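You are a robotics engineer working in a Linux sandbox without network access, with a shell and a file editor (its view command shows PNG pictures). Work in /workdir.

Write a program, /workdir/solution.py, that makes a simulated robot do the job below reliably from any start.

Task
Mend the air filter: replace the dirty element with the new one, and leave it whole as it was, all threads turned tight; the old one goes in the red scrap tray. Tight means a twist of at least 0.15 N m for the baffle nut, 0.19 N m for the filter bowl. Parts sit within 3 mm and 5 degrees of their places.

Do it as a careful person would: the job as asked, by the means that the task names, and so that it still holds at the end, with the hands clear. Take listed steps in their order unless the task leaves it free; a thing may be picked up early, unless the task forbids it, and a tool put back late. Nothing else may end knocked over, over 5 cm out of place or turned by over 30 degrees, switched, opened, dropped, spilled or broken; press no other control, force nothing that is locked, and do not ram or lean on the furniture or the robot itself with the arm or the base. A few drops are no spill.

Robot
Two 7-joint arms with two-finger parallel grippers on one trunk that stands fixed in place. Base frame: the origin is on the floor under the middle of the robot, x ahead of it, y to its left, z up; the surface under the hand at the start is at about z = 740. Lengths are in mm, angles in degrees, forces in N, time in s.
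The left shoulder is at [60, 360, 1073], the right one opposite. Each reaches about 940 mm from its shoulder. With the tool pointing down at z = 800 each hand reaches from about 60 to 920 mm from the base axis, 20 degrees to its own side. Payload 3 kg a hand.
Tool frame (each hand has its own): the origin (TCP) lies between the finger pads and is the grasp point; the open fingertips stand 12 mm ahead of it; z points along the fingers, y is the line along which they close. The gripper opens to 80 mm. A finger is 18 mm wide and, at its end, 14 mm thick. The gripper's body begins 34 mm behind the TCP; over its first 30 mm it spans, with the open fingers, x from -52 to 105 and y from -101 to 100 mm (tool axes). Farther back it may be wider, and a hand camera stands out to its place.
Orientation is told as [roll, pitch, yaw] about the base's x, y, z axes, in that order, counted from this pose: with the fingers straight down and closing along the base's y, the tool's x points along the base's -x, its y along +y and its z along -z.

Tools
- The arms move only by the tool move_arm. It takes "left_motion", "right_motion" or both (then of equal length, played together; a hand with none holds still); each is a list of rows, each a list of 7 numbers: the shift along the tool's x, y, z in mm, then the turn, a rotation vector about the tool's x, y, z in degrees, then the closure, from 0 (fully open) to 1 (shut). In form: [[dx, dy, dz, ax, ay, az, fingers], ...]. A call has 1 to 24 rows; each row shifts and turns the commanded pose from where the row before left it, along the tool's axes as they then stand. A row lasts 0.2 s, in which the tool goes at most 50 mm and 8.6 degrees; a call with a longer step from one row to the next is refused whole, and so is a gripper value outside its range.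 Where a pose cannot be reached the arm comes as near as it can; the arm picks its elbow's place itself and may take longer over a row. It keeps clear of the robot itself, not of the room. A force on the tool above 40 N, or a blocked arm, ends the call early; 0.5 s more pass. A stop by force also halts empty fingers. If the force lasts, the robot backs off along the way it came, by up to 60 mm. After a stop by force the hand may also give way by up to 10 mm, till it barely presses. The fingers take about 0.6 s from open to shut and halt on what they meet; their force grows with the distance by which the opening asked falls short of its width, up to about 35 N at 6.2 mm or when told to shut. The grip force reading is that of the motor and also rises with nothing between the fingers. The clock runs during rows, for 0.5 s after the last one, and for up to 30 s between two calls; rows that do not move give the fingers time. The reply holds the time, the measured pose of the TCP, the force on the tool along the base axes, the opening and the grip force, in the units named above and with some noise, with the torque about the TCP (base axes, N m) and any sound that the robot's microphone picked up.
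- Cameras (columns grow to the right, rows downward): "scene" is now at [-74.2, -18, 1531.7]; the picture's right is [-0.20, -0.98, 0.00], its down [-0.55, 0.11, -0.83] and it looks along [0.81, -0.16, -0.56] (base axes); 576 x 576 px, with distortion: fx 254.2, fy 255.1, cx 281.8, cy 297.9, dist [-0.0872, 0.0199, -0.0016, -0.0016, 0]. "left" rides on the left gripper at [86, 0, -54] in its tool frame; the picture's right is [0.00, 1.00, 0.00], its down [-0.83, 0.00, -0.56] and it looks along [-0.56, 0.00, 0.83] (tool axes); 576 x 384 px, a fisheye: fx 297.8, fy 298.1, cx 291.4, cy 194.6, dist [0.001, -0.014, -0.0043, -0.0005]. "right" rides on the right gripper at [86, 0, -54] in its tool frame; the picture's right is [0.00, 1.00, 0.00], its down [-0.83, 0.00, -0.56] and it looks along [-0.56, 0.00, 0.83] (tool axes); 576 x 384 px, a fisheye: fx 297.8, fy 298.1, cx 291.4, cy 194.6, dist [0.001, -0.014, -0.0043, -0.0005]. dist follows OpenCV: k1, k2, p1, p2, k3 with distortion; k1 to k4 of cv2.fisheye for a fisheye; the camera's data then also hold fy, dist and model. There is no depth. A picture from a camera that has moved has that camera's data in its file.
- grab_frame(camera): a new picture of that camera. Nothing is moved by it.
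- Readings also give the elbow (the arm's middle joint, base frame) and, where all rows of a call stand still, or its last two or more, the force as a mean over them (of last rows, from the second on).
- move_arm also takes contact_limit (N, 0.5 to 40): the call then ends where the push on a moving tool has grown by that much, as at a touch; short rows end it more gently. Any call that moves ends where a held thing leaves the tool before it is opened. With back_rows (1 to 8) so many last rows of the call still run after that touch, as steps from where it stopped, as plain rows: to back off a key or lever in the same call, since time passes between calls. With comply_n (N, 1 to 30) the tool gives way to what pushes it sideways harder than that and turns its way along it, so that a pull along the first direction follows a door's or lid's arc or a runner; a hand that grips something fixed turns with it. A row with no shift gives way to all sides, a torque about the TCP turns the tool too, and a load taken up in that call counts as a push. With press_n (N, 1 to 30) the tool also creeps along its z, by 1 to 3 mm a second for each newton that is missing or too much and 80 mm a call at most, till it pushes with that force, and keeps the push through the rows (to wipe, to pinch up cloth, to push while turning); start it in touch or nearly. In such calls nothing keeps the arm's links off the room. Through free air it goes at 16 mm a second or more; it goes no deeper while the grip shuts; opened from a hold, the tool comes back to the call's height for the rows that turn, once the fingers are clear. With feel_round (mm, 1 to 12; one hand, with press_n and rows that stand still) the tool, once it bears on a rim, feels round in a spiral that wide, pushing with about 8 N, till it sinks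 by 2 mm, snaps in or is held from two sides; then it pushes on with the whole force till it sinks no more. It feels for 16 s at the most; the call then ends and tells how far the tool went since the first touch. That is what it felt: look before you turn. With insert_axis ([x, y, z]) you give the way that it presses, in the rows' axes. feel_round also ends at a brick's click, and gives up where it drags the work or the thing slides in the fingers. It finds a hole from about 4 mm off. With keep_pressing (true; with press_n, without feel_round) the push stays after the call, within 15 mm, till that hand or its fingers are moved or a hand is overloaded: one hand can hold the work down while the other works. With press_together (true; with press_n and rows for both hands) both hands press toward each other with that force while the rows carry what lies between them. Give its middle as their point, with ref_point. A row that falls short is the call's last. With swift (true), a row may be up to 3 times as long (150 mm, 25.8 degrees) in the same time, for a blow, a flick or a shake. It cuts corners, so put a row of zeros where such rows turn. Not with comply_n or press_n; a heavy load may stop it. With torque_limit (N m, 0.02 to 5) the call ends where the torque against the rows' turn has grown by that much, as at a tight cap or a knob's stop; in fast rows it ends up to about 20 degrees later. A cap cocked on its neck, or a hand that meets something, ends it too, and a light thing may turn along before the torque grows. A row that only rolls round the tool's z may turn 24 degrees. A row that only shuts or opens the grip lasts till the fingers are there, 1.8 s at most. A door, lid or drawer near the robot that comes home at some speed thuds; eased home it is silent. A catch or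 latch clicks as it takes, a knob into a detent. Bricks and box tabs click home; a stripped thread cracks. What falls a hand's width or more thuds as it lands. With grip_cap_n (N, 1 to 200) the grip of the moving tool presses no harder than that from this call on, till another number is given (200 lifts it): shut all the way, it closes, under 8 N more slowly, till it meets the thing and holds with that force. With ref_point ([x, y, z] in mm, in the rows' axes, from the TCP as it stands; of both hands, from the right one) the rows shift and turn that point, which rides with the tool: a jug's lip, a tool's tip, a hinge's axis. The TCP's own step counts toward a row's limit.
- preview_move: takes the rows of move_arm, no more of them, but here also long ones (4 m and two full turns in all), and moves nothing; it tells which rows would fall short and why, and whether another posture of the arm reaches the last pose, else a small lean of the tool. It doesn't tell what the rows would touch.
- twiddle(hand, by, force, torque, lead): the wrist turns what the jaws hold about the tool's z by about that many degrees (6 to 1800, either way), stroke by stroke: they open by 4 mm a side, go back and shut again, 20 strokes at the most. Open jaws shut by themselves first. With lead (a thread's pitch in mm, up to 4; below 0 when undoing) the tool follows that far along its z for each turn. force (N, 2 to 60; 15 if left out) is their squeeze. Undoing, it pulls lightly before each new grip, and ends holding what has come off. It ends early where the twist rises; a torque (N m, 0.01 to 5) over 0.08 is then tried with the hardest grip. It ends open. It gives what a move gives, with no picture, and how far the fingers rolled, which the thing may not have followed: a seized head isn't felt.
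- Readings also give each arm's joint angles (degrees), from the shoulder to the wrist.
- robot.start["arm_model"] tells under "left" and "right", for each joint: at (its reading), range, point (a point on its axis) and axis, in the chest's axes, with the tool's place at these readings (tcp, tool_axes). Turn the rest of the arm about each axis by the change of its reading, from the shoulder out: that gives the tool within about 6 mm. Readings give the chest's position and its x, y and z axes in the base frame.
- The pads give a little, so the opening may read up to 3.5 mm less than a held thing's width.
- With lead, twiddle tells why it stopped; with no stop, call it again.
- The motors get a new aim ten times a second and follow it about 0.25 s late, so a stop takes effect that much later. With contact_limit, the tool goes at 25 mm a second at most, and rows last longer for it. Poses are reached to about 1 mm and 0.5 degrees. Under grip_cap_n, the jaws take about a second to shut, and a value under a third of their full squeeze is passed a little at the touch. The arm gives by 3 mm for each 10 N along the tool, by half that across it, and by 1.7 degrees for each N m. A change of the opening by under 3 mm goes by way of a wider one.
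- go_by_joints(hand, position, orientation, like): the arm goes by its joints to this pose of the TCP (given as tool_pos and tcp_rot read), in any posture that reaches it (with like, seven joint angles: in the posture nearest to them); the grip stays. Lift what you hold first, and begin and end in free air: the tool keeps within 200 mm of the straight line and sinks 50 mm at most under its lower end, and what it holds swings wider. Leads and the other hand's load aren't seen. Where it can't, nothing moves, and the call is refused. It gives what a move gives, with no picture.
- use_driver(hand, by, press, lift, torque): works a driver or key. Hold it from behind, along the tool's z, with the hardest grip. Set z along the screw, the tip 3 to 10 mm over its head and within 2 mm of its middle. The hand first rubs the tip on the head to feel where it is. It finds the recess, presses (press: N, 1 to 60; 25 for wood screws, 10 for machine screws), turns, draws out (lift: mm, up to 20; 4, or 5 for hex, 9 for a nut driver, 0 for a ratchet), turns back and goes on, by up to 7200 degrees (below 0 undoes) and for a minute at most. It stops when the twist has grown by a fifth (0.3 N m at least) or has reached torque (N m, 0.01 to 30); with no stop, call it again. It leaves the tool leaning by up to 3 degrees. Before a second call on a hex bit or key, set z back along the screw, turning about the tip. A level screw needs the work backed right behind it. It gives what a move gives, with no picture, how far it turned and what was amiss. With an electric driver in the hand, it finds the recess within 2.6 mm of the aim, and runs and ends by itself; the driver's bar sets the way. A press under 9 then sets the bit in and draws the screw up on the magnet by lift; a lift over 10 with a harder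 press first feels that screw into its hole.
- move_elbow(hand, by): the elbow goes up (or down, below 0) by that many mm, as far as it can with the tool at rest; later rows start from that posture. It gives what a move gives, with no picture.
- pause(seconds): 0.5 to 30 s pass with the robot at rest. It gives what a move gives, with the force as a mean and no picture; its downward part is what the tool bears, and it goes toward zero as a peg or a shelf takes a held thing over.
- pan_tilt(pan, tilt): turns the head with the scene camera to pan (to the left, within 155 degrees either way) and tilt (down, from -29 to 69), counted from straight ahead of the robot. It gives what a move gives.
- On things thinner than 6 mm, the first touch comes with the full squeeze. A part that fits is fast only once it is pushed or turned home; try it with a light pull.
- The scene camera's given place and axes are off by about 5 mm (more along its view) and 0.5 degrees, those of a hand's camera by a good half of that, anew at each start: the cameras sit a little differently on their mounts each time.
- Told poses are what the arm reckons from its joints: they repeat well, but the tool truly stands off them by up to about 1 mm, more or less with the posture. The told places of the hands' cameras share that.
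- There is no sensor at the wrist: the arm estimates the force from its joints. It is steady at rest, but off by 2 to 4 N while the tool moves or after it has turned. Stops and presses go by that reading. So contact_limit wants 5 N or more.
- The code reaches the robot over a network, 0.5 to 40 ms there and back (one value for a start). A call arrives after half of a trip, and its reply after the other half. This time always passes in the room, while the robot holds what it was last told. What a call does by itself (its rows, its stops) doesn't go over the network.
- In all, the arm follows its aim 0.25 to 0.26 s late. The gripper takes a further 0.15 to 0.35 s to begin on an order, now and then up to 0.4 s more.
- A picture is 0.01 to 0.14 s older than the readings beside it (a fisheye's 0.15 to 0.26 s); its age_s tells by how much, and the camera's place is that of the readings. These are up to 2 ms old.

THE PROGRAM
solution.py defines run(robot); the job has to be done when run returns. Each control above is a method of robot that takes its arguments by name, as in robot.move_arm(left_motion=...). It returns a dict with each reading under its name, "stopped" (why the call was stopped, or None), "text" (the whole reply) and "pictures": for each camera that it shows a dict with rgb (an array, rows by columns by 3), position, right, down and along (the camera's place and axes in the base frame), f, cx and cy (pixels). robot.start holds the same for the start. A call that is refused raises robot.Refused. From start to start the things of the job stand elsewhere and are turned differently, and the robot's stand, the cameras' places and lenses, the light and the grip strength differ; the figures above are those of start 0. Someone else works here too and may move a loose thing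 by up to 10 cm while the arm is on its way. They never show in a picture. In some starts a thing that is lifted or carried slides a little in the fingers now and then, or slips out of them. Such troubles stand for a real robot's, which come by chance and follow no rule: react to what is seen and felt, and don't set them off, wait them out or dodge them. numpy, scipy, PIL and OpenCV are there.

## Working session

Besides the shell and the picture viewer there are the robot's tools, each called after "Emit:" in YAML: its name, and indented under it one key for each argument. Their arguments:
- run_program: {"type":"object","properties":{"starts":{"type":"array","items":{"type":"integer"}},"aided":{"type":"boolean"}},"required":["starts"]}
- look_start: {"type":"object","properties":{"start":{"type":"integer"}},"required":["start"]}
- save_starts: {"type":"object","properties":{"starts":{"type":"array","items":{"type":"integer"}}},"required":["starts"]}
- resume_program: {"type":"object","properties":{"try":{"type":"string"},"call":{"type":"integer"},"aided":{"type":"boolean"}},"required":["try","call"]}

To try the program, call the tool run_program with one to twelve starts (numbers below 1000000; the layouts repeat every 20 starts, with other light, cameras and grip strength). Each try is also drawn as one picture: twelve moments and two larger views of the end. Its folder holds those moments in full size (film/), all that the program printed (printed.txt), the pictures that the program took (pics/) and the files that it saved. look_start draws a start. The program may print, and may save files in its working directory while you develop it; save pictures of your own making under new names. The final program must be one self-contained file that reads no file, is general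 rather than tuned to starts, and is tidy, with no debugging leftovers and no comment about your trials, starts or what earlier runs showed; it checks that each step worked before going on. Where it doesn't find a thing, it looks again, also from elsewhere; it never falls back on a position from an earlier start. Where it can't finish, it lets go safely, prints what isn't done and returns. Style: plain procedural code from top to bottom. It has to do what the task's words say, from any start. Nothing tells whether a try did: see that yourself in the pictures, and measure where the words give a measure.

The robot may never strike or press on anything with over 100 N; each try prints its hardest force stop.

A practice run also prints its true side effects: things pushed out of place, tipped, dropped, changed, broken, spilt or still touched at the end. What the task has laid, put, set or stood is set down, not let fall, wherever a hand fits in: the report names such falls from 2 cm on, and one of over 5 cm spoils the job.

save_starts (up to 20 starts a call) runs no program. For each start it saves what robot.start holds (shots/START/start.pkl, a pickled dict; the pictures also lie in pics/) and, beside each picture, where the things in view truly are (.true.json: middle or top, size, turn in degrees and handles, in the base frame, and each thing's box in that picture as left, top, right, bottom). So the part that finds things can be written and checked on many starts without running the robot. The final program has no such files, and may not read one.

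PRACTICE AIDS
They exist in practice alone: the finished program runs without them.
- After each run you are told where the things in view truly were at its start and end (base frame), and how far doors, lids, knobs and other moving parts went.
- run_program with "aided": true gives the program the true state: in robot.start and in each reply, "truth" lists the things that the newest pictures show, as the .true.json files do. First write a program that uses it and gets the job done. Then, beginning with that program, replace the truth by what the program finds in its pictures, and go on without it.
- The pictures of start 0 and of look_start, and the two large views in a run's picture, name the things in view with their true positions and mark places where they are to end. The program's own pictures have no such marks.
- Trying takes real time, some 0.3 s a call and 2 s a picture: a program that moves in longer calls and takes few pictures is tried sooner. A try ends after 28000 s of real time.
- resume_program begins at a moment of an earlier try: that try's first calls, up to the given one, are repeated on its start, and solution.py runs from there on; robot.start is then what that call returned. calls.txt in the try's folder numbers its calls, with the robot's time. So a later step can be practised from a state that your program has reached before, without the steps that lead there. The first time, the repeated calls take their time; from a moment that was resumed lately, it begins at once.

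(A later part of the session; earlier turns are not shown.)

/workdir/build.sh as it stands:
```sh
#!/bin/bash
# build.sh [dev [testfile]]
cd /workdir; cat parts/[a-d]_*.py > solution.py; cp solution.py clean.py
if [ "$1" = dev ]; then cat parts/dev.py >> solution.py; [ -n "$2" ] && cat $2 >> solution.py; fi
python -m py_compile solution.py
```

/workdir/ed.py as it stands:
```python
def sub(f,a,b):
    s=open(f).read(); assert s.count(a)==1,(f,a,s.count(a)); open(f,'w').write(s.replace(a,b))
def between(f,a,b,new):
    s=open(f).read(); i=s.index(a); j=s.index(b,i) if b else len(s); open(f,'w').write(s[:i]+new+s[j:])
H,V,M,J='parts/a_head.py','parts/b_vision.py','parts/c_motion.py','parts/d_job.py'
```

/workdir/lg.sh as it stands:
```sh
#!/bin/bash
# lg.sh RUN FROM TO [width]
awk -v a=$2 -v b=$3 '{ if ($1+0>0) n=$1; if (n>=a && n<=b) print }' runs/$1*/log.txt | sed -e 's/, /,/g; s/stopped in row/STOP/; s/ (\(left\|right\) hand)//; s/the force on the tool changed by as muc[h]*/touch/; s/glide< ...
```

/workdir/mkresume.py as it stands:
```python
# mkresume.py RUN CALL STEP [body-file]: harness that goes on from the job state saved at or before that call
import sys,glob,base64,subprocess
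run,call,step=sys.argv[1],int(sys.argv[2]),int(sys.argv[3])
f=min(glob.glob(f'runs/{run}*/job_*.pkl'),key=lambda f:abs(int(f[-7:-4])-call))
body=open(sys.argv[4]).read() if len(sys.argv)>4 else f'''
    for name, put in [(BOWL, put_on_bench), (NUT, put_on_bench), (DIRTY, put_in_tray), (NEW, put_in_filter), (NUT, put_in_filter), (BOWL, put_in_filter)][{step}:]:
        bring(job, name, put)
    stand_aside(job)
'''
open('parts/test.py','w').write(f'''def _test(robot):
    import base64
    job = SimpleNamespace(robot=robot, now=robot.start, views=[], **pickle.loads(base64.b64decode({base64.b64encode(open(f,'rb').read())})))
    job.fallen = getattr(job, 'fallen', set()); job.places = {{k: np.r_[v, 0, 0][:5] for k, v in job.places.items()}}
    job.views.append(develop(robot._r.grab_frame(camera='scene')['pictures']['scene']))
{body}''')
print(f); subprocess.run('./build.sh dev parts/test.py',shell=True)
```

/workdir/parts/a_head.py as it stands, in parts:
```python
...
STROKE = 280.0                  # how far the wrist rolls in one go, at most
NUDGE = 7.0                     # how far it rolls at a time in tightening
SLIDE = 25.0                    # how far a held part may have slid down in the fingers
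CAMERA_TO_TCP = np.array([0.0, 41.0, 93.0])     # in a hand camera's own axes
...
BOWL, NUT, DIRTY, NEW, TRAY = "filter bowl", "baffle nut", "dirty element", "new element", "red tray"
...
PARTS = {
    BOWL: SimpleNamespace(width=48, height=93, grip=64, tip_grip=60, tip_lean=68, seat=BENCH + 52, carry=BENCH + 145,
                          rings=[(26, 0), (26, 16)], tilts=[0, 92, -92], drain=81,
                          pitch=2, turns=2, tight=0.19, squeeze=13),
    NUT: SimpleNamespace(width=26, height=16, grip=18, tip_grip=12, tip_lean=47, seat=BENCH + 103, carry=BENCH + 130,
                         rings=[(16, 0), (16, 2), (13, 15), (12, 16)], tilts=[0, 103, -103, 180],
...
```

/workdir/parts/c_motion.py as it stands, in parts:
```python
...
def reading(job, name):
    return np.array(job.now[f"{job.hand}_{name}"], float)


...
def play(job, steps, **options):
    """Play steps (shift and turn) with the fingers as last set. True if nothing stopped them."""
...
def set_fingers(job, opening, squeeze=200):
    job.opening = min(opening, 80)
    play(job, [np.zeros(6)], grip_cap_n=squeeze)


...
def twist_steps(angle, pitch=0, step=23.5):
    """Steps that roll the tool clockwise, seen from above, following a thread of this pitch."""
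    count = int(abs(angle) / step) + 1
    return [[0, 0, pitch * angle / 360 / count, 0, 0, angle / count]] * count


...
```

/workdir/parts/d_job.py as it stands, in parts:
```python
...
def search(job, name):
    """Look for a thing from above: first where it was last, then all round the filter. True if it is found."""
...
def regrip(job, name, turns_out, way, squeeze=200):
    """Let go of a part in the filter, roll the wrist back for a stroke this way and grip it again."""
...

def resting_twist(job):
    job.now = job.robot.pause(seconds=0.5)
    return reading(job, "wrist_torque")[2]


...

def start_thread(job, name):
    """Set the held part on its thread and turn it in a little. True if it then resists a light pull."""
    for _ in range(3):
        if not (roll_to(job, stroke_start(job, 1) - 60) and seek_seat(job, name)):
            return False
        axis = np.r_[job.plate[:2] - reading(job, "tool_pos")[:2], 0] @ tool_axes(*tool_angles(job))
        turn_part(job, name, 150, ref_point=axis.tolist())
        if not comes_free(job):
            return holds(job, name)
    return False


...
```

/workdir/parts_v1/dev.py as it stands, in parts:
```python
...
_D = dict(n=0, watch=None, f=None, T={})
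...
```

Emit:
run_program:
  starts: [27,30,33,34,35,26,44]
  aided: true

```text
start 27: the program ran to its end; ended at 485 s after 333 calls; force stops 0; side effects: none; picture: runs/029_start27/film.png
truly, at the start (base frame, mm): new element middle [407.0, 256.0, 758.0], turned -128.0 degrees; baffle nut middle [603.0, 60.0, 851.0], turned -90.0 degrees; filter bowl middle [603.0, 60.0, 839.0], turned -90.0 degrees; dirty element middle [603.0, 60.0, 825.0], turned -90.0 degrees; red scrap tray top [604.0, -195.0, 745.0], turned -105.0 degrees; white spares tray middle [621.0, 267.0, 747.0], turned -88.0 degrees; filter head middle [603.0, 60.0, 795.0], turned -90.0 degrees; red scrap tray middle [604.0, -195.0, 752.0], turned -105.0 degrees; leaflet middle [811.0, 72.0, 873.0], turned -87.0 degrees; orange t-shirt middle [602.0, 591.0, 780.0], its own corners (two of the hem, then the upper outer ends) [[646.0, 532.0, 745.0], [598.0, 568.0, 745.0], [609.0, 690.0, 745.0], [685.0, 552.0, 745.0]], the middle of its top edge [595.0, 616.0, 801.0], 17% lying open; blue t-shirt middle [602.0, -469.0, 780.0], its own corners (two of the hem, then the upper outer ends) [[646.0, -528.0, 745.0], [598.0, -492.0, 745.0], [609.0, -370.0, 745.0], [685.0, -508.0, 745.0]], the middle of its top edge [595.0, -444.0, 801.0], 17% lying open
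truly, at the end (base frame, mm): new element middle [603.0, 60.0, 825.0], turned -129.0 degrees; baffle nut middle [603.0, 60.0, 851.0], turned -135.0 degrees; filter bowl middle [603.0, 60.0, 839.0], turned -84.0 degrees; dirty element middle [604.0, -195.0, 763.0], turned -90.0 degrees; red scrap tray top [604.0, -195.0, 745.0], turned -105.0 degrees; blue t-shirt middle [602.0, -469.0, 780.0], its own corners (two of the hem, then the upper outer ends) [[646.0, -528.0, 745.0], [598.0, -492.0, 745.0], [609.0, -370.0, 745.0], [685.0, -508.0, 745.0]], the middle of its top edge [595.0, -444.0, 801.0], 17% lying open; orange t-shirt middle [602.0, 591.0, 780.0], its own corners (two of the hem, then the upper outer ends) [[646.0, 532.0, 745.0], [598.0, 568.0, 745.0], [609.0, 690.0, 745.0], [685.0, 552.0, 745.0]], the middle of its top edge [595.0, 616.0, 801.0], 17% lying open; shirt basket middle [600.0, -465.0, 765.0], turned -90.0 degrees; shirt basket middle [600.0, 595.0, 765.0], turned -90.0 degrees; white spares tray middle [621.0, 267.0, 747.0], turned -88.0 degrees
The baffle nut is tight at 0.31 N m.
The filter bowl is tight at 0.42 N m.
The air filter is mended.

start 30: the program ran to its end; ended at 546 s after 390 calls; force stops 0; side effects: none; picture: runs/029_start30/film.png
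truly, at the start (base frame, mm): new element middle [448.0, 116.0, 758.0], turned -115.0 degrees; baffle nut middle [603.0, -40.0, 851.0], turned -90.0 degrees; filter bowl middle [603.0, -40.0, 839.0], turned -90.0 degrees; dirty element middle [603.0, -40.0, 825.0], turned -90.0 degrees; red scrap tray top [579.0, -244.0, 745.0], turned -81.0 degrees; red scrap tray middle [579.0, -244.0, 752.0], turned -81.0 degrees; white spares tray middle [631.0, 220.0, 747.0], turned -86.0 degrees; filter head middle [603.0, -40.0, 795.0], turned -90.0 degrees; orange t-shirt middle [602.0, 491.0, 780.0], its own corners (two of the hem, then the upper outer ends) [[646.0, 432.0, 745.0], [598.0, 468.0, 745.0], [608.0, 590.0, 745.0], [685.0, 453.0, 745.0]], the middle of its top edge [595.0, 516.0, 801.0], 17% lying open; shirt basket middle [600.0, 495.0, 765.0], turned -90.0 degrees
truly, at the end (base frame, mm): new element middle [603.0, -39.0, 825.0], turned -116.0 degrees; baffle nut middle [603.0, -40.0, 851.0], turned -154.0 degrees; filter bowl middle [603.0, -40.0, 839.0], turned -107.0 degrees; dirty element middle [578.0, -244.0, 763.0], turned -90.0 degrees; red scrap tray top [579.0, -244.0, 745.0], turned -81.0 degrees; orange t-shirt middle [602.0, 491.0, 780.0], its own corners (two of the hem, then the upper outer ends) [[646.0, 432.0, 745.0], [598.0, 468.0, 745.0], [608.0, 590.0, 745.0], [685.0, 453.0, 745.0]], the middle of its top edge [595.0, 516.0, 801.0], 17% lying open; blue t-shirt middle [602.0, -569.0, 780.0], its own corners (two of the hem, then the upper outer ends) [[647.0, -628.0, 745.0], [598.0, -592.0, 745.0], [609.0, -470.0, 745.0], [685.0, -607.0, 745.0]], the middle of its top edge [595.0, -544.0, 801.0], 17% lying open; shirt basket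 middle [600.0, 495.0, 765.0], turned -90.0 degrees; shirt basket middle [600.0, -565.0, 765.0], turned -90.0 degrees; red scrap tray middle [579.0, -244.0, 752.0], turned -81.0 degrees
The baffle nut is tight at 0.28 N m.
The filter bowl is tight at 0.67 N m.
The air filter is mended.

start 33: the program ran to its end; ended at 495 s after 318 calls; force stops 0; side effects: none; picture: runs/029_start33/film.png
truly, at the start (base frame, mm): new element middle [490.0, 167.0, 758.0], turned -96.0 degrees; baffle nut middle [703.0, 10.0, 851.0], turned -90.0 degrees; filter bowl middle [703.0, 10.0, 839.0], turned -90.0 degrees; dirty element middle [703.0, 10.0, 825.0], turned -90.0 degrees; red scrap tray top [683.0, -213.0, 745.0], turned -64.0 degrees; white spares tray middle [752.0, 270.0, 747.0], turned -107.0 degrees; red scrap tray middle [683.0, -213.0, 752.0], turned -64.0 degrees; filter head middle [703.0, 10.0, 795.0], turned -90.0 degrees; orange t-shirt middle [702.0, 541.0, 780.0], its own corners (two of the hem, then the upper outer ends) [[746.0, 482.0, 745.0], [698.0, 518.0, 745.0], [709.0, 640.0, 745.0], [785.0, 502.0, 745.0]], the middle of its top edge [695.0, 566.0, 801.0], 17% lying open
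truly, at the end (base frame, mm): new element middle [703.0, 9.0, 825.0], turned -96.0 degrees; baffle nut middle [702.0, 10.0, 851.0], turned -151.0 degrees; filter bowl middle [702.0, 10.0, 839.0], turned -103.0 degrees; dirty element middle [681.0, -213.0, 763.0], turned -103.0 degrees; red scrap tray top [683.0, -213.0, 745.0], turned -64.0 degrees; blue t-shirt middle [702.0, -519.0, 780.0], its own corners (two of the hem, then the upper outer ends) [[746.0, -578.0, 745.0], [698.0, -542.0, 745.0], [709.0, -420.0, 745.0], [785.0, -558.0, 745.0]], the middle of its top edge [695.0, -494.0, 801.0], 17% lying open; orange t-shirt middle [702.0, 541.0, 780.0], its own corners (two of the hem, then the upper outer ends) [[746.0, 482.0, 745.0], [698.0, 518.0, 745.0], [709.0, 640.0, 745.0], [785.0, 502.0, 745.0]], the middle of its top edge [695.0, 566.0, 801.0], 17% lying open; shirt basket middle [700.0, -515.0, 765.0], turned -90.0 degrees; shirt basket middle [700.0, 545.0, 765.0], turned -90.0 degrees
The baffle nut is tight at 0.36 N m.
The filter bowl is tight at 0.31 N m.
The air filter is mended.

start 34: the program ran to its end; ended at 496 s after 345 calls; force stops 0; side effects: none; picture: runs/029_start34/film.png
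truly, at the start (base frame, mm): new element middle [650.0, 49.0, 758.0], turned 118.0 degrees; baffle nut middle [653.0, -90.0, 851.0], turned -90.0 degrees; filter bowl middle [653.0, -90.0, 839.0], turned -90.0 degrees; dirty element middle [653.0, -90.0, 825.0], turned -90.0 degrees; red scrap tray top [605.0, -314.0, 745.0], turned -105.0 degrees; red scrap tray middle [605.0, -314.0, 752.0], turned -105.0 degrees; white spares tray middle [634.0, 183.0, 747.0], turned -81.0 degrees; filter head middle [653.0, -90.0, 795.0], turned -90.0 degrees
truly, at the end (base frame, mm): new element middle [654.0, -91.0, 825.0], turned 169.0 degrees; baffle nut middle [653.0, -90.0, 851.0], turned -154.0 degrees; filter bowl middle [653.0, -90.0, 839.0], turned -106.0 degrees; dirty element middle [605.0, -315.0, 763.0], turned -90.0 degrees; red scrap tray top [605.0, -314.0, 745.0], turned -105.0 degrees; orange t-shirt middle [652.0, 441.0, 780.0], its own corners (two of the hem, then the upper outer ends) [[696.0, 382.0, 745.0], [648.0, 418.0, 745.0], [659.0, 540.0, 745.0], [735.0, 402.0, 745.0]], the middle of its top edge [645.0, 466.0, 801.0], 17% lying open; blue t-shirt middle [652.0, -619.0, 780.0], its own corners (two of the hem, then the upper outer ends) [[696.0, -678.0, 745.0], [648.0, -642.0, 745.0], [659.0, -520.0, 745.0], [735.0, -658.0, 745.0]], the middle of its top edge [645.0, -594.0, 801.0], 17% lying open; shirt basket middle [650.0, 445.0, 765.0], turned -90.0 degrees; red scrap tray middle [605.0, -314.0, 752.0], turned -105.0 degrees; shirt basket middle [650.0, -615.0, 765.0], turned -90.0 degrees
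The baffle nut is tight at 0.22 N m.
The filter bowl is tight at 0.46 N m.
The air filter is mended.

start 35: the program ran to its end; ended at 720 s after 563 calls; force stops 0; side effects: none; picture: runs/029_start35/film.png
truly, at the start (base frame, mm): new element middle [523.0, 25.0, 758.0], turned 82.0 degrees; baffle nut middle [603.0, -90.0, 851.0], turned -90.0 degrees; filter bowl middle [603.0, -90.0, 839.0], turned -90.0 degrees; dirty element middle [603.0, -90.0, 825.0], turned -90.0 degrees; red scrap tray top [583.0, -372.0, 745.0], turned -78.0 degrees; red scrap tray middle [583.0, -372.0, 752.0], turned -78.0 degrees; filter head middle [603.0, -90.0, 795.0], turned -90.0 degrees; blue t-shirt middle [602.0, -619.0, 780.0], its own corners (two of the hem, then the upper outer ends) [[646.0, -678.0, 745.0], [598.0, -642.0, 745.0], [609.0, -520.0, 745.0], [685.0, -658.0, 745.0]], the middle of its top edge [595.0, -594.0, 801.0], 17% lying open; leaflet middle [844.0, -109.0, 873.0], turned -89.0 degrees; shirt basket middle [600.0, -615.0, 765.0], turned -90.0 degrees; white spares tray middle [580.0, 192.0, 747.0], turned -77.0 degrees
truly, at the end (base frame, mm): new element middle [603.0, -90.0, 825.0], turned 101.0 degrees; baffle nut middle [603.0, -90.0, 851.0], turned -157.0 degrees; filter bowl middle [603.0, -90.0, 839.0], turned -108.0 degrees; dirty element middle [582.0, -372.0, 763.0], turned -90.0 degrees; red scrap tray top [583.0, -372.0, 745.0], turned -78.0 degrees; orange t-shirt middle [602.0, 441.0, 780.0], its own corners (two of the hem, then the upper outer ends) [[646.0, 382.0, 745.0], [598.0, 418.0, 745.0], [609.0, 540.0, 745.0], [685.0, 402.0, 745.0]], the middle of its top edge [595.0, 466.0, 801.0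], 17% lying open; blue t-shirt middle [602.0, -619.0, 780.0], its own corners (two of the hem, then the upper outer ends) [[646.0, -678.0, 745.0], [598.0, -642.0, 745.0], [609.0, -520.0, 745.0], [685.0, -658.0, 745.0]], the middle of its top edge [595.0, -594.0, 801.0], 17% lying open; shirt basket middle [600.0, 445.0, 765.0], turned -90.0 degrees; red scrap tray middle [583.0, -372.0, 752.0], turned -78.0 degrees; shirt basket middle [600.0, -615.0, 765.0], turned -90.0 degrees
Looking where the baffle nut has got to.
The baffle nut is tight at 0.23 N m.
The filter bowl is tight at 0.62 N m.
The air filter is mended.

start 26: the program ran to its end; ended at 437 s after 299 calls; force stops 0; side effects: none; picture: runs/029_start26/film.png
truly, at the start (base frame, mm): new element middle [517.0, 157.0, 758.0], turned 9.0 degrees; baffle nut middle [603.0, 60.0, 851.0], turned -90.0 degrees; filter bowl middle [603.0, 60.0, 839.0], turned -90.0 degrees; dirty element middle [603.0, 60.0, 825.0], turned -90.0 degrees; red scrap tray top [570.0, -193.0, 745.0], turned -89.0 degrees; white spares tray middle [622.0, 321.0, 747.0], turned -90.0 degrees; filter head middle [603.0, 60.0, 795.0], turned -90.0 degrees; red scrap tray middle [570.0, -193.0, 752.0], turned -89.0 degrees; leaflet middle [818.0, 118.0, 873.0], turned -93.0 degrees; blue t-shirt middle [602.0, -469.0, 780.0], its own corners (two of the hem, then the upper outer ends) [[646.0, -528.0, 745.0], [598.0, -492.0, 745.0], [609.0, -370.0, 745.0], [685.0, -508.0, 745.0]], the middle of its top edge [595.0, -444.0, 801.0], 17% lying open; shirt basket middle [600.0, -465.0, 765.0], turned -90.0 degrees
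truly, at the end (base frame, mm): new element middle [604.0, 60.0, 825.0], turned 29.0 degrees; baffle nut middle [603.0, 60.0, 851.0], turned -130.0 degrees; filter bowl middle [603.0, 60.0, 839.0], turned -86.0 degrees; dirty element middle [569.0, -193.0, 763.0], turned -90.0 degrees; red scrap tray top [570.0, -193.0, 745.0], turned -89.0 degrees; blue t-shirt middle [602.0, -469.0, 780.0], its own corners (two of the hem, then the upper outer ends) [[646.0, -528.0, 745.0], [598.0, -492.0, 745.0], [609.0, -370.0, 745.0], [685.0, -508.0, 745.0]], the middle of its top edge [595.0, -444.0, 801.0], 17% lying open; orange t-shirt middle [602.0, 591.0, 780.0], its own corners (two of the hem, then the upper outer ends) [[646.0, 532.0, 745.0], [598.0, 568.0, 745.0], [609.0, 690.0, 745.0], [685.0, 552.0, 745.0]], the middle of its top edge [595.0, 616.0, 801.0], 17% lying open; shirt basket middle [600.0, -465.0, 765.0], turned -90.0 degrees; shirt basket middle [600.0, 595.0, 765.0], turned -90.0 degrees; white spares tray middle [622.0, 321.0, 747.0], turned -90.0 degrees; red scrap tray middle [570.0, -193.0, 752.0], turned -89.0 degrees
The baffle nut is tight at 0.25 N m.
The filter bowl is tight at 0.32 N m.
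The air filter is mended.

start 44: the program ran to its end; ended at 492 s after 340 calls; force stops 0; side effects: none; picture: runs/029_start44/film.png
truly, at the start (base frame, mm): new element middle [437.0, 86.0, 758.0], turned 17.0 degrees; baffle nut middle [603.0, -40.0, 851.0], turned -90.0 degrees; filter bowl middle [603.0, -40.0, 839.0], turned -90.0 degrees; dirty element middle [603.0, -40.0, 825.0], turned -90.0 degrees; red scrap tray top [606.0, -305.0, 745.0], turned -80.0 degrees; red scrap tray middle [606.0, -305.0, 752.0], turned -80.0 degrees; white spares tray middle [612.0, 242.0, 747.0], turned -101.0 degrees; leaflet middle [813.0, 12.0, 873.0], turned -87.0 degrees; blue t-shirt middle [602.0, -569.0, 780.0], its own corners (two of the hem, then the upper outer ends) [[647.0, -628.0, 745.0], [598.0, -592.0, 745.0], [609.0, -470.0, 745.0], [685.0, -607.0, 745.0]], the middle of its top edge [595.0, -544.0, 801.0], 17% lying open; filter head middle [603.0, -40.0, 795.0], turned -90.0 degrees; shirt basket middle [600.0, -565.0, 765.0], turned -90.0 degrees; orange t-shirt middle [602.0, 491.0, 780.0], its own corners (two of the hem, then the upper outer ends) [[646.0, 432.0, 745.0], [598.0, 468.0, 745.0], [608.0, 590.0, 745.0], [685.0, 453.0, 745.0]], the middle of its top edge [595.0, 516.0, 801.0], 17% lying open; folded blue t-shirt middle [853.0, -532.0, 771.0], turned -89.0 degrees; shirt basket middle [600.0, 495.0, 765.0], turned -90.0 degrees
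truly, at the end (base frame, mm): new element middle [604.0, -40.0, 825.0], turned 17.0 degrees; baffle nut middle [603.0, -40.0, 851.0], turned -146.0 degrees; filter bowl middle [603.0, -40.0, 839.0], turned -100.0 degrees; dirty element middle [604.0, -305.0, 763.0], turned -89.0 degrees; red scrap tray top [606.0, -305.0, 745.0], turned -80.0 degrees; orange t-shirt middle [602.0, 491.0, 780.0], its own corners (two of the hem, then the upper outer ends) [[646.0, 432.0, 745.0], [598.0, 468.0, 745.0], [608.0, 590.0, 745.0], [685.0, 453.0, 745.0]], the middle of its top edge [595.0, 516.0, 801.0], 17% lying open; blue t-shirt middle [602.0, -569.0, 780.0], its own corners (two of the hem, then the upper outer ends) [[647.0, -628.0, 745.0], [598.0, -592.0, 745.0], [609.0, -470.0, 745.0], [685.0, -607.0, 745.0]], the middle of its top edge [595.0, -544.0, 801.0], 17% lying open; shirt basket middle [600.0, 495.0, 765.0], turned -90.0 degrees; shirt basket middle [600.0, -565.0, 765.0], turned -90.0 degrees; red scrap tray middle [606.0, -305.0, 752.0], turned -80.0 degrees; white spares tray middle [612.0, 242.0, 747.0], turned -101.0 degrees
The baffle nut is tight at 0.24 N m.
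The filter bowl is tight at 0.38 N m.
The air filter is mended.
```

```bash
cd /workdir; python ev.py 029; ls runs/029_start35 | grep -v "job_\|snap_"; cat runs/029_start35/printed.txt | head
```

```text
== runs/029_start26
1:head [603, 60, -90] glide<travel<stand | 4:+++search | 36:HAND l
== runs/029_start27
1:head [603, 60, -90] glide<travel<stand | 4:+++++search | 42:HAND l | 137:HAND r | 160:HAND l | 166:feel new [-1.0, 0.5, -31.9]
== runs/029_start30
1:head [603, -40, -90] glide<travel<stand | 4:+++++search | 43:HAND r | 152:feel new [-0.5, -0.3, -32.0]
== runs/029_start33
1:head [703, 10, -90] glide<travel<stand | 4:+++search | 37:HAND r | 145:feel new [-2.1, 0.1, -32.0] | 166:feel baf [3.0, -1.1, -2.1] | 288:feel fil [1.7, -1.7, -4.7]
== runs/029_start34
1:head [653, -90, -90] glide<travel<stand | 4:+++search | 37:HAND r
== runs/029_start35
1:head [603, -90, -90] glide<travel<stand | 4:+++search | 37:HAND r | 146:feel new [-0.8, -1.2, -32.0] | 160:heard: thud glide<lift baf 376,-19,750,57,3 | 165:+search
== runs/029_start44
1:head [603, -40, -90] glide<travel<stand | 4:+++search | 37:HAND r | 146:feel new [-1.3, 0.1, -32.0]
calls.txt
film
film.png
log.txt
pics
printed.txt
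solution.py
Looking where the baffle nut has got to.
The baffle nut is tight at 0.23 N m.
The filter bowl is tight at 0.62 N m.
The air filter is mended.
```

```bash
cd /workdir && ./lg.sh 029_start35 157 186 230 | cut -c1-230; for r in 35 30 34 44 27; do echo == $r; grep -E "(turn_part<s| r tighten| l tighten)" runs/029_start$r/log.txt | sed -E "s/^([0-9]+) .*Tz ([-0-9.]+) w ([0-9.]+).*\('(...)', [0-9]+, -?[0-9]+, ([0-9]+), (-?[0-9]+).*/\1:\4,\5,\6/" | tr '\n' ' '; echo; done
```

```text
157 232.4 r feel_down<gob [361.5,-30.4,772.8] [0.1,-0.3,0.2] F [-0.9,-0.4,-0.3] Tz -0.02 w 56.4 j7 75.6 ('baf',362,-31,748,56,0) (603,-90,-90) 
158 233.9 r feel_down<gob [361.0,-29.7,758.5] [-0.3,0.2,0.3] F [0.6,-0.2,-0.8] Tz -0.05 w 56.4 j7 76.8 ('baf',362,-31,748,56,0) (603,-90,-90) 
159 235.5 r fing<gob [361.0,-29.7,758.4] [-0.2,0.2,0.3] F [1.1,-0.4,0.0] Tz -0.06 w 25.4 j7 76.8 ('baf',362,-30,748,57,0) (603,-90,-90) 
160 237.8 r lift [360.5,-30.1,888.1] [0.0,0.0,0.3] F [1.6,0.1,-1.3] Tz -0.04 w 0.0 j7 50.7 ('baf',376,-19,750,57,3) (603,-90,-90) ['heard: thud']
161 239.1 r fing<let_go [360.4,-29.9,888.2] [0.0,0.0,0.3] F [1.3,0.2,-1.1] Tz -0.06 w 51.5 j7 50.7 ('baf',378,-18,748,57,0) (603,-90,-90) 
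162 240.0 r let_go [360.8,-30.4,914.7] [0.0,0.0,0.3] F [1.1,-0.2,-1.2] Tz -0.08 w 51.5 j7 44.9 ('baf',378,-18,748,57,0) (603,-90,-90) 
163 241.5 r travel<lfa [341.0,15.0,1030.2] [0.0,-0.1,-0.2] F [0.8,1.6,-0.5] Tz -0.08 w 51.5 j7 42.0 ('baf',378,-18,748,57,0) (603,-90,-90) 
165 pic look<lfa<search [603.2 -89.8  -0.3] [360.8 -30.4 740.    0.    0. ]
166 243.6 r travel<lfa [339.9,-74.9,1029.3] [0.2,-0.1,-0.1] F [0.6,0.4,-0.7] Tz -0.09 w 51.5 j7 29.2 ('baf',378,-18,748,57,0) (603,-90,-90) 
168 pic look<lfa<search [603.2 -89.8  -0.3] [360.8 -30.4 740.    0.    0. ]
169 247.2 r travel<gob [378.2,-18.9,915.3] [-0.1,-0.1,-0.1] F [1.1,0.5,0.0] Tz -0.01 w 55.5 j7 48.8 ('baf',378,-18,748,57,0) (603,-90,-90) 
171 pic look<gob [603.2 -89.8  -0.3] [378.2 -18.7 740.    0.   67.1]
172 249.8 r gob [377.9,-18.8,801.1] [0.0,0.0,-0.1] F [0.7,-0.4,-0.2] Tz -0.05 w 55.5 j7 71.1 ('baf',378,-18,748,57,0) (603,-90,-90) 
174 pic look<gob [603.2 -89.8  -0.3] [378.2 -18.7 740.    0.   67.1]
175 252.7 r gob [377.3,-18.0,791.3] [0.1,0.3,0.2] F [0.5,0.7,0.1] Tz -0.04 w 55.5 j7 71.9 ('baf',378,-18,748,57,0) (603,-90,-90) 
176 254.0 r feel_down<gob [376.4,-17.6,773.0] [0.1,0.2,0.3] F [-0.2,-0.8,-1.1] Tz -0.07 w 55.5 j7 74.5 ('baf',378,-18,748,57,0) (603,-90,-90) 
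177 255.7 r feel_down<gob [377.0,-17.1,757.7] [0.0,-0.2,0.3] F [0.0,0.0,1.2] Tz 0.14 w 55.5 j7 77.1 ('baf',378,-18,748,57,0) (603,-90,-90) 
178 257.3 r fing<gob [377.1,-17.1,757.7] [0.0,-0.2,0.3] F [0.6,0.7,1.4] Tz 0.14 w 25.4 j7 77.1 ('baf',378,-17,748,57,0) (603,-90,-90) 
179 259.6 r lift [377.5,-17.9,888.0] [0.0,-0.2,0.3] F [0.4,0.3,-0.1] Tz -0.02 w 25.4 j7 55.0 ('baf',378,-18,878,57,0) (603,-90,-90) 
180 262.5 r travel<hover [602.9,-88.6,887.9] [-0.1,0.1,-0.1] F [-0.5,-0.2,0.5] Tz 0.05 w 25.4 j7 42.0 ('baf',604,-89,878,57,0) (603,-90,-90) 
182 pic look<hover<pif [603.2 -89.8  -0.3] [377.  -17.8 740.    0.   37.4]
183 266.0 r roll_to<start_thread<screw_on [603.0,-89.0,887.8] [0.2,-0.5,166.9] F [3.4,-3.3,3.1] Tz 0.7 w 25.4 j7 -110.5 ('baf',602,-89,878,-136,0) (603,-90,-90) 
184 267.1 r feel_down<seek_seat [602.8,-89.4,874.1] [0.2,0.0,166.9] F [0.8,0.8,0.2] Tz -0.04 w 25.4 j7 -109.6 ('baf',602,-89,864,-136,0) (603,-90,-90) 
185 268.5 r feel_down<seek_seat [603.6,-90.2,866.7] [0.1,0.1,166.9] F [0.5,0.6,-0.9] Tz 0.06 w 25.4 j7 -109.4 ('baf',603,-90,857,-136,0) (603,-90,-90) ['STOP 5: touch']
186 270.8 r turn_part<start_thread<screw_on [602.8,-90.1,866.1] [-0.3,-0.2,16.6] F [-5.1,-1.8,0.6] Tz -0.52 w 25.4 j7 27.5 ('baf',603,-90,857,74,0) (603,-90,-90) 
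== 35
186:baf,857,74 192:baf,856,-174 197:baf,855,-63 202:baf,854,50 207:baf,854,162 212:baf,853,-88 217:baf,852,23 222:baf,852,134 227:baf,851,-116 232:baf,851,-123 237:baf,851,-130 242:baf,851,-137 247:baf,851,-143 252:baf,851,-146 257:baf,851,-146 262:baf,851,-148 267:baf,851,-151 272:baf,851,-152 277:baf,851,-152 282:baf,851,-152 287:baf,851,-152 292:baf,851,-152 297:baf,851,-152 302:baf,851,-153 307:baf,851,-153 312:baf,851,-153 317:baf,851,-154 322:baf,851,-154 327:baf,851,-154 332:baf,851,-154 337:baf,851,-154 342:baf,851,-154 347:baf,851,-154 352:baf,851,-155 357:baf,851,-155 362:baf,851,-155 367:baf,851,-155 372:baf,851,-155 377:baf,851,-155 382:baf,851,-155 387:baf,851,-155 392:baf,851,-155 397:baf,851,-155 402:baf,851,-155 407:baf,851,-156 412:baf,851,-156 417:baf,851,-156 422:baf,851,-156 427:baf,851,-156 436:baf,851,-156 441:baf,851,-156 446:baf,851,-156 451:baf,851,-156 456:baf,851,-156 461:baf,851,-156 466:baf,851,-157 471:baf,851,-157 476:baf,851,-157 481:baf,851,-157 486:baf,851,-157 491:baf,851,-157 496:baf,851,-157 501:baf,851,-157 506:baf,851,-157 530:fil,842,104 536:fil,840,-174 541:fil,839,-92 546:fil,839,-98 551:fil,839,-104 556:fil,839,-108 
== 30
173:baf,857,77 179:baf,856,-172 184:baf,855,-61 189:baf,854,50 194:baf,854,161 199:baf,853,-89 204:baf,852,22 209:baf,852,132 214:baf,851,-118 219:baf,851,-125 224:baf,851,-132 229:baf,851,-139 234:baf,851,-145 239:baf,851,-147 244:baf,851,-147 249:baf,851,-149 254:baf,851,-152 259:baf,851,-152 264:baf,851,-152 269:baf,851,-152 274:baf,851,-153 279:baf,851,-153 284:baf,851,-153 289:baf,851,-153 294:baf,851,-153 299:baf,851,-153 304:baf,851,-153 309:baf,851,-154 314:baf,851,-154 319:baf,851,-154 324:baf,851,-154 329:baf,851,-154 334:baf,851,-154 357:fil,842,104 363:fil,840,-173 368:fil,839,-91 373:fil,839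,-97 378:fil,839,-104 383:fil,839,-107 
== 34
167:baf,857,76 173:baf,856,-173 178:baf,855,-63 183:baf,854,47 188:baf,854,157 193:baf,853,-92 198:baf,852,19 203:baf,852,130 208:baf,851,-120 213:baf,851,-127 218:baf,851,-134 223:baf,851,-140 228:baf,851,-145 233:baf,851,-147 238:baf,851,-150 243:baf,851,-152 248:baf,851,-152 253:baf,851,-152 258:baf,851,-153 263:baf,851,-153 268:baf,851,-153 273:baf,851,-153 278:baf,851,-154 283:baf,851,-154 288:baf,851,-154 312:fil,842,106 318:fil,840,-172 323:fil,839,-89 328:fil,839,-95 333:fil,839,-102 338:fil,839,-106 
== 44
167:baf,857,82 173:baf,856,-167 178:baf,855,-56 183:baf,854,55 188:baf,854,167 193:baf,853,-83 198:baf,852,28 203:baf,852,138 208:baf,851,-112 213:baf,851,-119 218:baf,851,-127 223:baf,851,-133 228:baf,851,-140 233:baf,851,-144 238:baf,851,-144 243:baf,851,-144 248:baf,851,-144 253:baf,851,-146 258:baf,851,-146 263:baf,851,-146 268:baf,851,-146 273:baf,851,-146 278:baf,851,-146 283:baf,851,-146 307:fil,842,111 313:fil,840,-167 318:fil,839,-83 323:fil,839,-90 328:fil,839,-96 333:fil,839,-100 
== 27
187:baf,857,100 193:baf,856,-149 198:baf,855,-39 203:baf,854,71 208:baf,854,-179 213:baf,853,-69 218:baf,852,42 223:baf,852,154 228:baf,851,-95 233:baf,851,-101 238:baf,851,-108 243:baf,851,-115 248:baf,851,-122 253:baf,851,-128 258:baf,851,-131 263:baf,851,-134 268:baf,851,-135 273:baf,851,-135 278:baf,851,-135 283:baf,851,-135 306:fil,842,122 312:fil,840,-154 317:fil,839,-71 322:fil,839,-77 327:fil,839,-84 
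```

```bash
cd /workdir && python - <<'E'
import re,glob
for r in (35,30,44,27,26,33):
    L=[l for l in open(f'runs/029_start{r}/log.txt') if 'tighten<screw_on' in l and 'regrip' not in l]
    out=[]
    for i,l in enumerate(L):
        if l.split()[3].startswith('tighten') and i+1<len(L):
            t=lambda l:float(re.search(r'Tz (\S+)',l)[1])
            y=re.search(r"\('(...)', \d+, -?\d+, \d+, (-?\d+)",l)
            out.append(f"{y[1][0]}{y[2]}:{t(l)-t(L[i+1]):.2f}/{re.search(r' w ([0-9.]+)',l)[1]}")
    print(r,' '.join(out))
E
grep -n "" runs/029_start35/calls.txt | sed -n 250,256p | cut -c1-250
```

```text
35 b-123:-0.02/25.4 b-130:0.01/25.4 b-137:0.11/25.4 b-143:0.14/25.4 b-146:0.08/25.4 b-146:0.03/25.4 b-148:0.23/25.4 b-151:0.27/25.4 b-152:0.16/25.4 b-152:0.08/25.4 b-152:0.25/25.4 b-152:0.15/25.4 b-152:0.19/25.4 b-152:0.20/25.4 b-153:0.11/25.4 b-153:0.14/25.4 b-153:0.21/25.4 b-154:0.27/25.1 b-154:0.10/25.4 b-154:0.10/25.4 b-154:0.17/25.4 b-154:0.12/25.4 b-154:0.05/25.4 b-154:0.24/25.4 b-155:0.03/25.4 b-155:0.23/25.4 b-155:0.11/25.4 b-155:0.22/25.4 b-155:0.14/25.4 b-155:0.27/25.4 b-155:0.29/25.4 b-155:0.17/25.4 b-155:0.12/25.4 b-155:0.24/25.4 b-155:0.19/25.4 b-156:0.19/25.4 b-156:0.16/25.4 b-156:0.36/25.4 b-156:0.15/25.4 b-156:0.18/25.4 b-156:0.20/25.4 b-156:0.26/25.4 b-156:0.03/25.4 b-156:0.27/25.4 b-156:0.24/25.4 b-156:0.18/25.4 b-157:0.23/25.4 b-157:0.23/25.4 b-157:0.13/25.4 b-157:0.11/25.4 b-157:0.14/25.4 b-157:0.17/25.4 b-157:0.10/25.1 b-157:0.26/25.4 b-157:0.27/25.4 f-98:0.19/47.1 f-104:0.30/47.1 f-108:0.64/47.4
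30 b-125:0.09/25.4 b-132:0.04/25.4 b-139:0.10/25.4 b-145:0.14/25.4 b-147:0.20/25.7 b-147:0.10/25.4 b-149:0.26/25.4 b-152:0.25/25.4 b-152:0.26/25.7 b-152:0.17/25.7 b-152:0.38/25.7 b-153:0.26/25.4 b-153:0.18/25.4 b-153:0.17/25.4 b-153:0.27/25.7 b-153:0.25/25.7 b-153:0.21/25.4 b-153:0.21/25.4 b-154:0.25/25.4 b-154:0.23/25.7 b-154:0.19/25.7 b-154:0.26/25.7 b-154:0.15/25.4 b-154:0.26/25.4 f-97:0.22/47.5 f-104:0.26/47.5 f-107:0.69/47.2
44 b-119:-0.01/25.6 b-127:0.05/25.6 b-133:0.09/25.6 b-140:0.21/25.6 b-144:0.22/25.6 b-144:0.18/25.6 b-144:0.21/25.4 b-144:0.19/25.4 b-146:0.13/25.6 b-146:0.28/25.6 b-146:0.11/25.6 b-146:0.13/25.6 b-146:0.17/25.4 b-146:0.09/25.6 b-146:0.34/25.6 f-90:0.17/47.3 f-96:0.25/47.3 f-100:0.47/47.3
27 b-101:-0.06/25.3 b-108:0.16/25.3 b-115:0.09/25.3 b-122:0.21/25.2 b-128:0.32/25.2 b-131:0.41/25.2 b-134:0.28/25.1 b-135:0.28/25.4 b-135:0.26/25.3 b-135:0.22/25.4 b-135:0.48/25.3 f-77:0.22/47.5 f-84:0.43/47.5
26 b-104:0.00/25.2 b-111:0.04/25.2 b-118:0.19/25.2 b-125:0.19/25.2 b-128:0.18/25.5 b-130:0.29/25.5 b-130:0.34/25.5 b-130:0.15/25.5 b-130:0.41/25.5 f-79:0.27/47.6 f-86:0.37/47.6
33 b-125:0.10/25.5 b-131:0.00/25.5 b-138:0.06/25.2 b-141:0.28/25.2 b-145:0.03/25.2 b-148:0.29/25.2 b-151:0.20/25.5 b-151:0.22/25.5 b-151:0.20/25.5 b-151:0.25/25.5 b-151:0.36/25.2 f-96:0.19/47.7 f-103:0.32/47.7
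250:250 371.3 s pause
251:251 372.4 s move_arm
252:252 373.1 s move_arm
253:253 374.1 s pause
254:254 375.2 s move_arm
255:255 376.2 s pause
256:256 377.3 s move_arm
```

```bash
cd /workdir && cat > body.txt <<'E'
    name = NUT; part = PARTS[name]
    for dz, n in ((0, 16), (-2, 10), (-4, 10)):
        part.grip = 18 + dz
        regrip(job, name, 0, 1); out = []
        print('grip', part.grip, reading(job, 'tool_pos'), reading(job, 'wrist_force'), reading(job, 'finger_force'))
        for _ in range(n):
            play(job, twist_steps(NUDGE)); t0 = reading(job, 'wrist_torque')[2]
            t1 = resting_twist(job); t2 = resting_twist(job); w = reading(job, 'grip_width')
            set_fingers(job, part.width + 12); b = resting_twist(job)
            out.append(f"{_D['T'][name]['yaw']:.0f}:{t0-b:.2f},{t1-b:.2f},{t2-b:.2f},{w}")
        print(' '.join(out))
E
python mkresume.py 029_start35 227 2 body.txt
```

```text
runs/029_start35/job_227.pkl
```

Emit:
resume_program:
  try: "029_start35"
  call: 227
  aided: true

```text
start 35: the program ran to its end; ended at 523 s after 193 calls; force stops 0; side effects: none; picture: runs/030_start35/film.png
truly, at the start (base frame, mm): new element middle [523.0, 25.0, 758.0], turned 82.0 degrees; baffle nut middle [603.0, -90.0, 851.0], turned -90.0 degrees; filter bowl middle [603.0, -90.0, 839.0], turned -90.0 degrees; dirty element middle [603.0, -90.0, 825.0], turned -90.0 degrees; red scrap tray top [583.0, -372.0, 745.0], turned -78.0 degrees; red scrap tray middle [583.0, -372.0, 752.0], turned -78.0 degrees; filter head middle [603.0, -90.0, 795.0], turned -90.0 degrees; blue t-shirt middle [602.0, -619.0, 780.0], its own corners (two of the hem, then the upper outer ends) [[646.0, -678.0, 745.0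], [598.0, -642.0, 745.0], [609.0, -520.0, 745.0], [685.0, -658.0, 745.0]], the middle of its top edge [595.0, -594.0, 801.0], 17% lying open; leaflet middle [844.0, -109.0, 873.0], turned -89.0 degrees; shirt basket middle [600.0, -615.0, 765.0], turned -90.0 degrees; white spares tray middle [580.0, 192.0, 747.0], turned -77.0 degrees
truly, at the end (base frame, mm): new element middle [603.0, -90.0, 825.0], turned 102.0 degrees; baffle nut middle [603.0, -90.0, 851.0], turned -134.0 degrees; filter bowl middle [464.0, -150.0, 786.0], turned 92.0 degrees; dirty element middle [582.0, -372.0, 763.0], turned -90.0 degrees; red scrap tray top [583.0, -372.0, 745.0], turned -78.0 degrees; filter head middle [603.0, -90.0, 795.0], turned -90.0 degrees; leaflet middle [844.0, -109.0, 873.0], turned -89.0 degrees; red scrap tray middle [583.0, -372.0, 752.0], turned -78.0 degrees; white spares tray middle [580.0, 192.0, 747.0], turned -77.0 degrees; orange t-shirt middle [602.0, 441.0, 780.0], its own corners (two of the hem, then the upper outer ends) [[646.0, 382.0, 745.0], [598.0, 418.0, 745.0], [609.0, 540.0, 745.0], [685.0, 402.0, 745.0]], the middle of its top edge [595.0, 466.0, 801.0], 17% lying open; shirt basket middle [600.0, 445.0, 765.0], turned -90.0 degrees
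grip 18 [603.7 -89.4 860.3] [ 4.  -2.5  0.3] 31.0
-123:-0.04,-0.02,-0.01,25.4 -123:0.02,0.01,0.01,38.4 -123:0.03,0.01,0.02,38.4 -123:0.00,-0.01,0.00,38.4 -123:0.00,0.00,-0.01,38.4 -123:0.00,-0.02,-0.01,38.4 -123:0.05,0.05,0.05,38.4 -123:0.05,-0.01,0.01,38.4 -123:0.02,0.01,0.00,38.4 -123:0.01,-0.01,0.00,38.4 -123:-0.01,-0.01,-0.01,38.4 -123:0.04,0.00,0.02,38.4 -123:0.00,0.03,0.01,38.4 -123:0.01,-0.01,0.00,38.4 -123:0.04,0.01,0.00,38.4 -123:0.04,0.03,0.03,38.4
grip 16 [603.5 -89.9 859.1] [ 3.2 -0.1 -0.1] 31.0
-129:0.05,0.02,0.00,25.4 -129:0.01,0.00,-0.01,38.4 -129:-0.03,0.01,0.01,38.4 -129:-0.04,-0.04,-0.04,38.4 -129:0.03,0.02,0.00,38.4 -129:-0.03,-0.01,0.01,38.4 -129:0.01,0.01,0.00,38.4 -129:0.02,-0.01,-0.03,38.4 -129:-0.04,0.02,0.02,38.4 -129:0.01,0.00,0.01,38.4
grip 14 [603.5 -89.4 856.6] [ 2.7 -2.5  1.8] 30.9
-134:0.03,-0.03,-0.03,30.7 -134:0.00,-0.01,0.01,37.5 -134:0.02,0.01,0.01,37.5 -134:0.03,0.01,0.01,37.5 -134:0.00,0.00,-0.01,37.5 -134:-0.07,0.01,0.01,37.5 -134:0.00,0.01,0.01,37.5 -134:0.04,0.04,0.04,37.5 -134:0.02,0.00,0.00,37.5 -134:0.02,0.04,0.01,37.5
```

```bash
cd /workdir && cat > body.txt <<'E'
    name = NUT; part = PARTS[name]
    for dz, n in ((0, 22), (-2, 12), (-6, 14)):
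        part.grip = 18 + dz
        regrip(job, name, 0, 1); out = []
        print('grip', part.grip, reading(job, 'tool_pos'), reading(job, 'wrist_force'), reading(job, 'finger_force'))
        for _ in range(n):
            play(job, twist_steps(NUDGE)); t0 = reading(job, 'wrist_torque')[2]
            t1 = resting_twist(job); t2 = resting_twist(job); w = reading(job, 'grip_width')
            set_fingers(job, part.width + 14); b = resting_twist(job)
            out.append(f"{_D['T'][name]['yaw']:.0f}:{t0-b:.2f},{t1-b:.2f},{t2-b:.2f},{w}")
            set_fingers(job, 0)
        print(' '.join(out))
E
python mkresume.py 029_start35 227 2 body.txt
```

```text
runs/029_start35/job_227.pkl
```

Emit:
resume_program:
  try: "029_start35"
  call: 227
  aided: true

```text
start 35: the program ran to its end; ended at 649 s after 301 calls; force stops 0; side effects: af baffle is still touched; picture: runs/031_start35/film.png
truly, at the start (base frame, mm): new element middle [523.0, 25.0, 758.0], turned 82.0 degrees; baffle nut middle [603.0, -90.0, 851.0], turned -90.0 degrees; filter bowl middle [603.0, -90.0, 839.0], turned -90.0 degrees; dirty element middle [603.0, -90.0, 825.0], turned -90.0 degrees; red scrap tray top [583.0, -372.0, 745.0], turned -78.0 degrees; red scrap tray middle [583.0, -372.0, 752.0], turned -78.0 degrees; filter head middle [603.0, -90.0, 795.0], turned -90.0 degrees; blue t-shirt middle [602.0, -619.0, 780.0], its own corners (two of the hem, then the upper outer ends) [[646.0, -678.0, 745.0], [598.0, -642.0, 745.0], [609.0, -520.0, 745.0], [685.0, -658.0, 745.0]], the middle of its top edge [595.0, -594.0, 801.0], 17% lying open; leaflet middle [844.0, -109.0, 873.0], turned -89.0 degrees; shirt basket middle [600.0, -615.0,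 765.0], turned -90.0 degrees; white spares tray middle [580.0, 192.0, 747.0], turned -77.0 degrees
truly, at the end (base frame, mm): new element middle [603.0, -90.0, 825.0], turned 101.0 degrees; baffle nut middle [603.0, -90.0, 851.0], turned -160.0 degrees; filter bowl middle [464.0, -150.0, 786.0], turned 92.0 degrees; dirty element middle [582.0, -372.0, 763.0], turned -90.0 degrees; red scrap tray top [583.0, -372.0, 745.0], turned -78.0 degrees; filter head middle [603.0, -90.0, 795.0], turned -90.0 degrees; leaflet middle [844.0, -109.0, 873.0], turned -89.0 degrees; red scrap tray middle [583.0, -372.0, 752.0], turned -78.0 degrees; white spares tray middle [580.0, 192.0, 747.0], turned -77.0 degrees; orange t-shirt middle [602.0, 441.0, 780.0], its own corners (two of the hem, then the upper outer ends) [[646.0, 382.0, 745.0], [598.0, 418.0, 745.0], [609.0, 540.0, 745.0], [685.0, 402.0, 745.0]], the middle of its top edge [595.0, 466.0, 801.0], 17% lying open; shirt basket middle [600.0, 445.0, 765.0], turned -90.0 degrees
grip 18 [603.7 -89.8 861. ] [ 4.2 -2.6  0.2] 31.0
-123:-0.02,0.01,-0.01,25.4 -130:0.07,0.03,0.02,25.4 -137:0.06,0.13,0.12,25.4 -143:0.18,0.07,-0.04,25.4 -145:0.05,-0.02,0.00,25.4 -145:0.13,0.02,-0.06,25.4 -148:0.24,0.19,0.05,25.4 -151:0.09,0.02,-0.01,25.1 -152:0.16,0.09,0.06,25.4 -152:0.13,0.09,0.01,25.4 -152:0.26,0.24,0.11,25.4 -152:0.22,0.14,0.06,25.4 -152:-0.04,-0.02,-0.04,25.4 -152:0.16,-0.01,0.05,25.4 -153:0.19,0.03,0.11,25.4 -153:0.10,-0.04,-0.03,25.4 -153:0.19,0.14,-0.01,25.4 -154:0.23,-0.01,0.15,25.1 -154:0.15,0.04,0.07,25.4 -154:0.25,0.12,0.01,25.4 -154:0.10,0.13,0.00,25.4 -154:0.15,-0.04,-0.06,25.4
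grip 16 [603.4 -89.7 859.6] [ 2.1 -2.   2.9] 30.8
-154:0.16,0.05,0.02,25.4 -154:0.15,0.04,-0.05,25.4 -155:0.24,0.26,0.16,25.1 -156:0.25,0.06,-0.01,25.1 -156:0.10,0.02,0.12,25.4 -157:0.41,0.23,0.17,25.4 -157:0.22,0.18,-0.02,25.4 -157:0.13,0.00,0.07,25.4 -157:0.15,-0.03,-0.04,25.1 -158:0.15,0.04,0.08,25.1 -158:0.25,0.17,0.08,25.4 -158:0.18,0.14,0.07,25.4
grip 12 [602.8 -89.9 855.6] [ 3.5 -1.1  1.5] 30.9
-158:0.14,0.13,-0.04,30.7 -158:0.26,0.17,0.00,30.7 -159:0.21,0.28,0.12,30.7 -159:0.19,0.06,0.00,30.7 -159:0.23,0.17,0.16,30.7 -159:0.17,-0.02,0.15,30.4 -159:0.36,0.18,0.16,30.7 -159:0.30,0.06,0.12,30.7 -159:0.02,0.06,0.01,30.7 -159:0.17,0.12,0.10,30.7 -160:0.34,0.19,0.03,30.4 -160:0.14,0.01,0.03,30.7 -160:0.26,0.08,0.06,30.7 -160:0.15,0.05,-0.03,30.7
```

```bash
cd /workdir && python - <<'E'
from ed import *
sub(H,'''NUDGE = 7.0                     # how far it rolls at a time in tightening
''','''NUDGE = 1.6                     # how far a part's rim is turned on at a time in tightening
''')
between(J,'def resting_twist(','def start_thread(','''def nudge(job, name, angle):
    """Turn the gripped part on a little and let go. The twist that it bore is what the arm loses by that."""
    play(job, twist_steps(angle))
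    torque = reading(job, "wrist_torque")[2]
    set_fingers(job, PARTS[name].width + 12)
    job.now = job.robot.pause(seconds=0.5)
    return torque - reading(job, "wrist_torque")[2]


def tighten(job, name):
    """Nudge the part on until one twist is far over what counts as tight, or three are over it."""
    part, twists = PARTS[name], np.zeros(0)
    angle = np.degrees(2 * NUDGE / part.width)
    for margin in (0.04, 0.02, 0):
        regrip(job, name, 0, 1)
        for _ in range(int(STROKE / angle)):
            twists = np.r_[twists, nudge(job, name, angle)]
            if twists[-1] > part.tight + 0.13 or np.sum(twists > part.tight + margin) >= 3:
                print(f"The {name} is tight at {twists.max():.2f} N m.")
                return
            set_fingers(job, 0)
    raise RuntimeError(f"the {name} doesn't get tight")


''')
E
./build.sh dev
```

```text
(no output)
```

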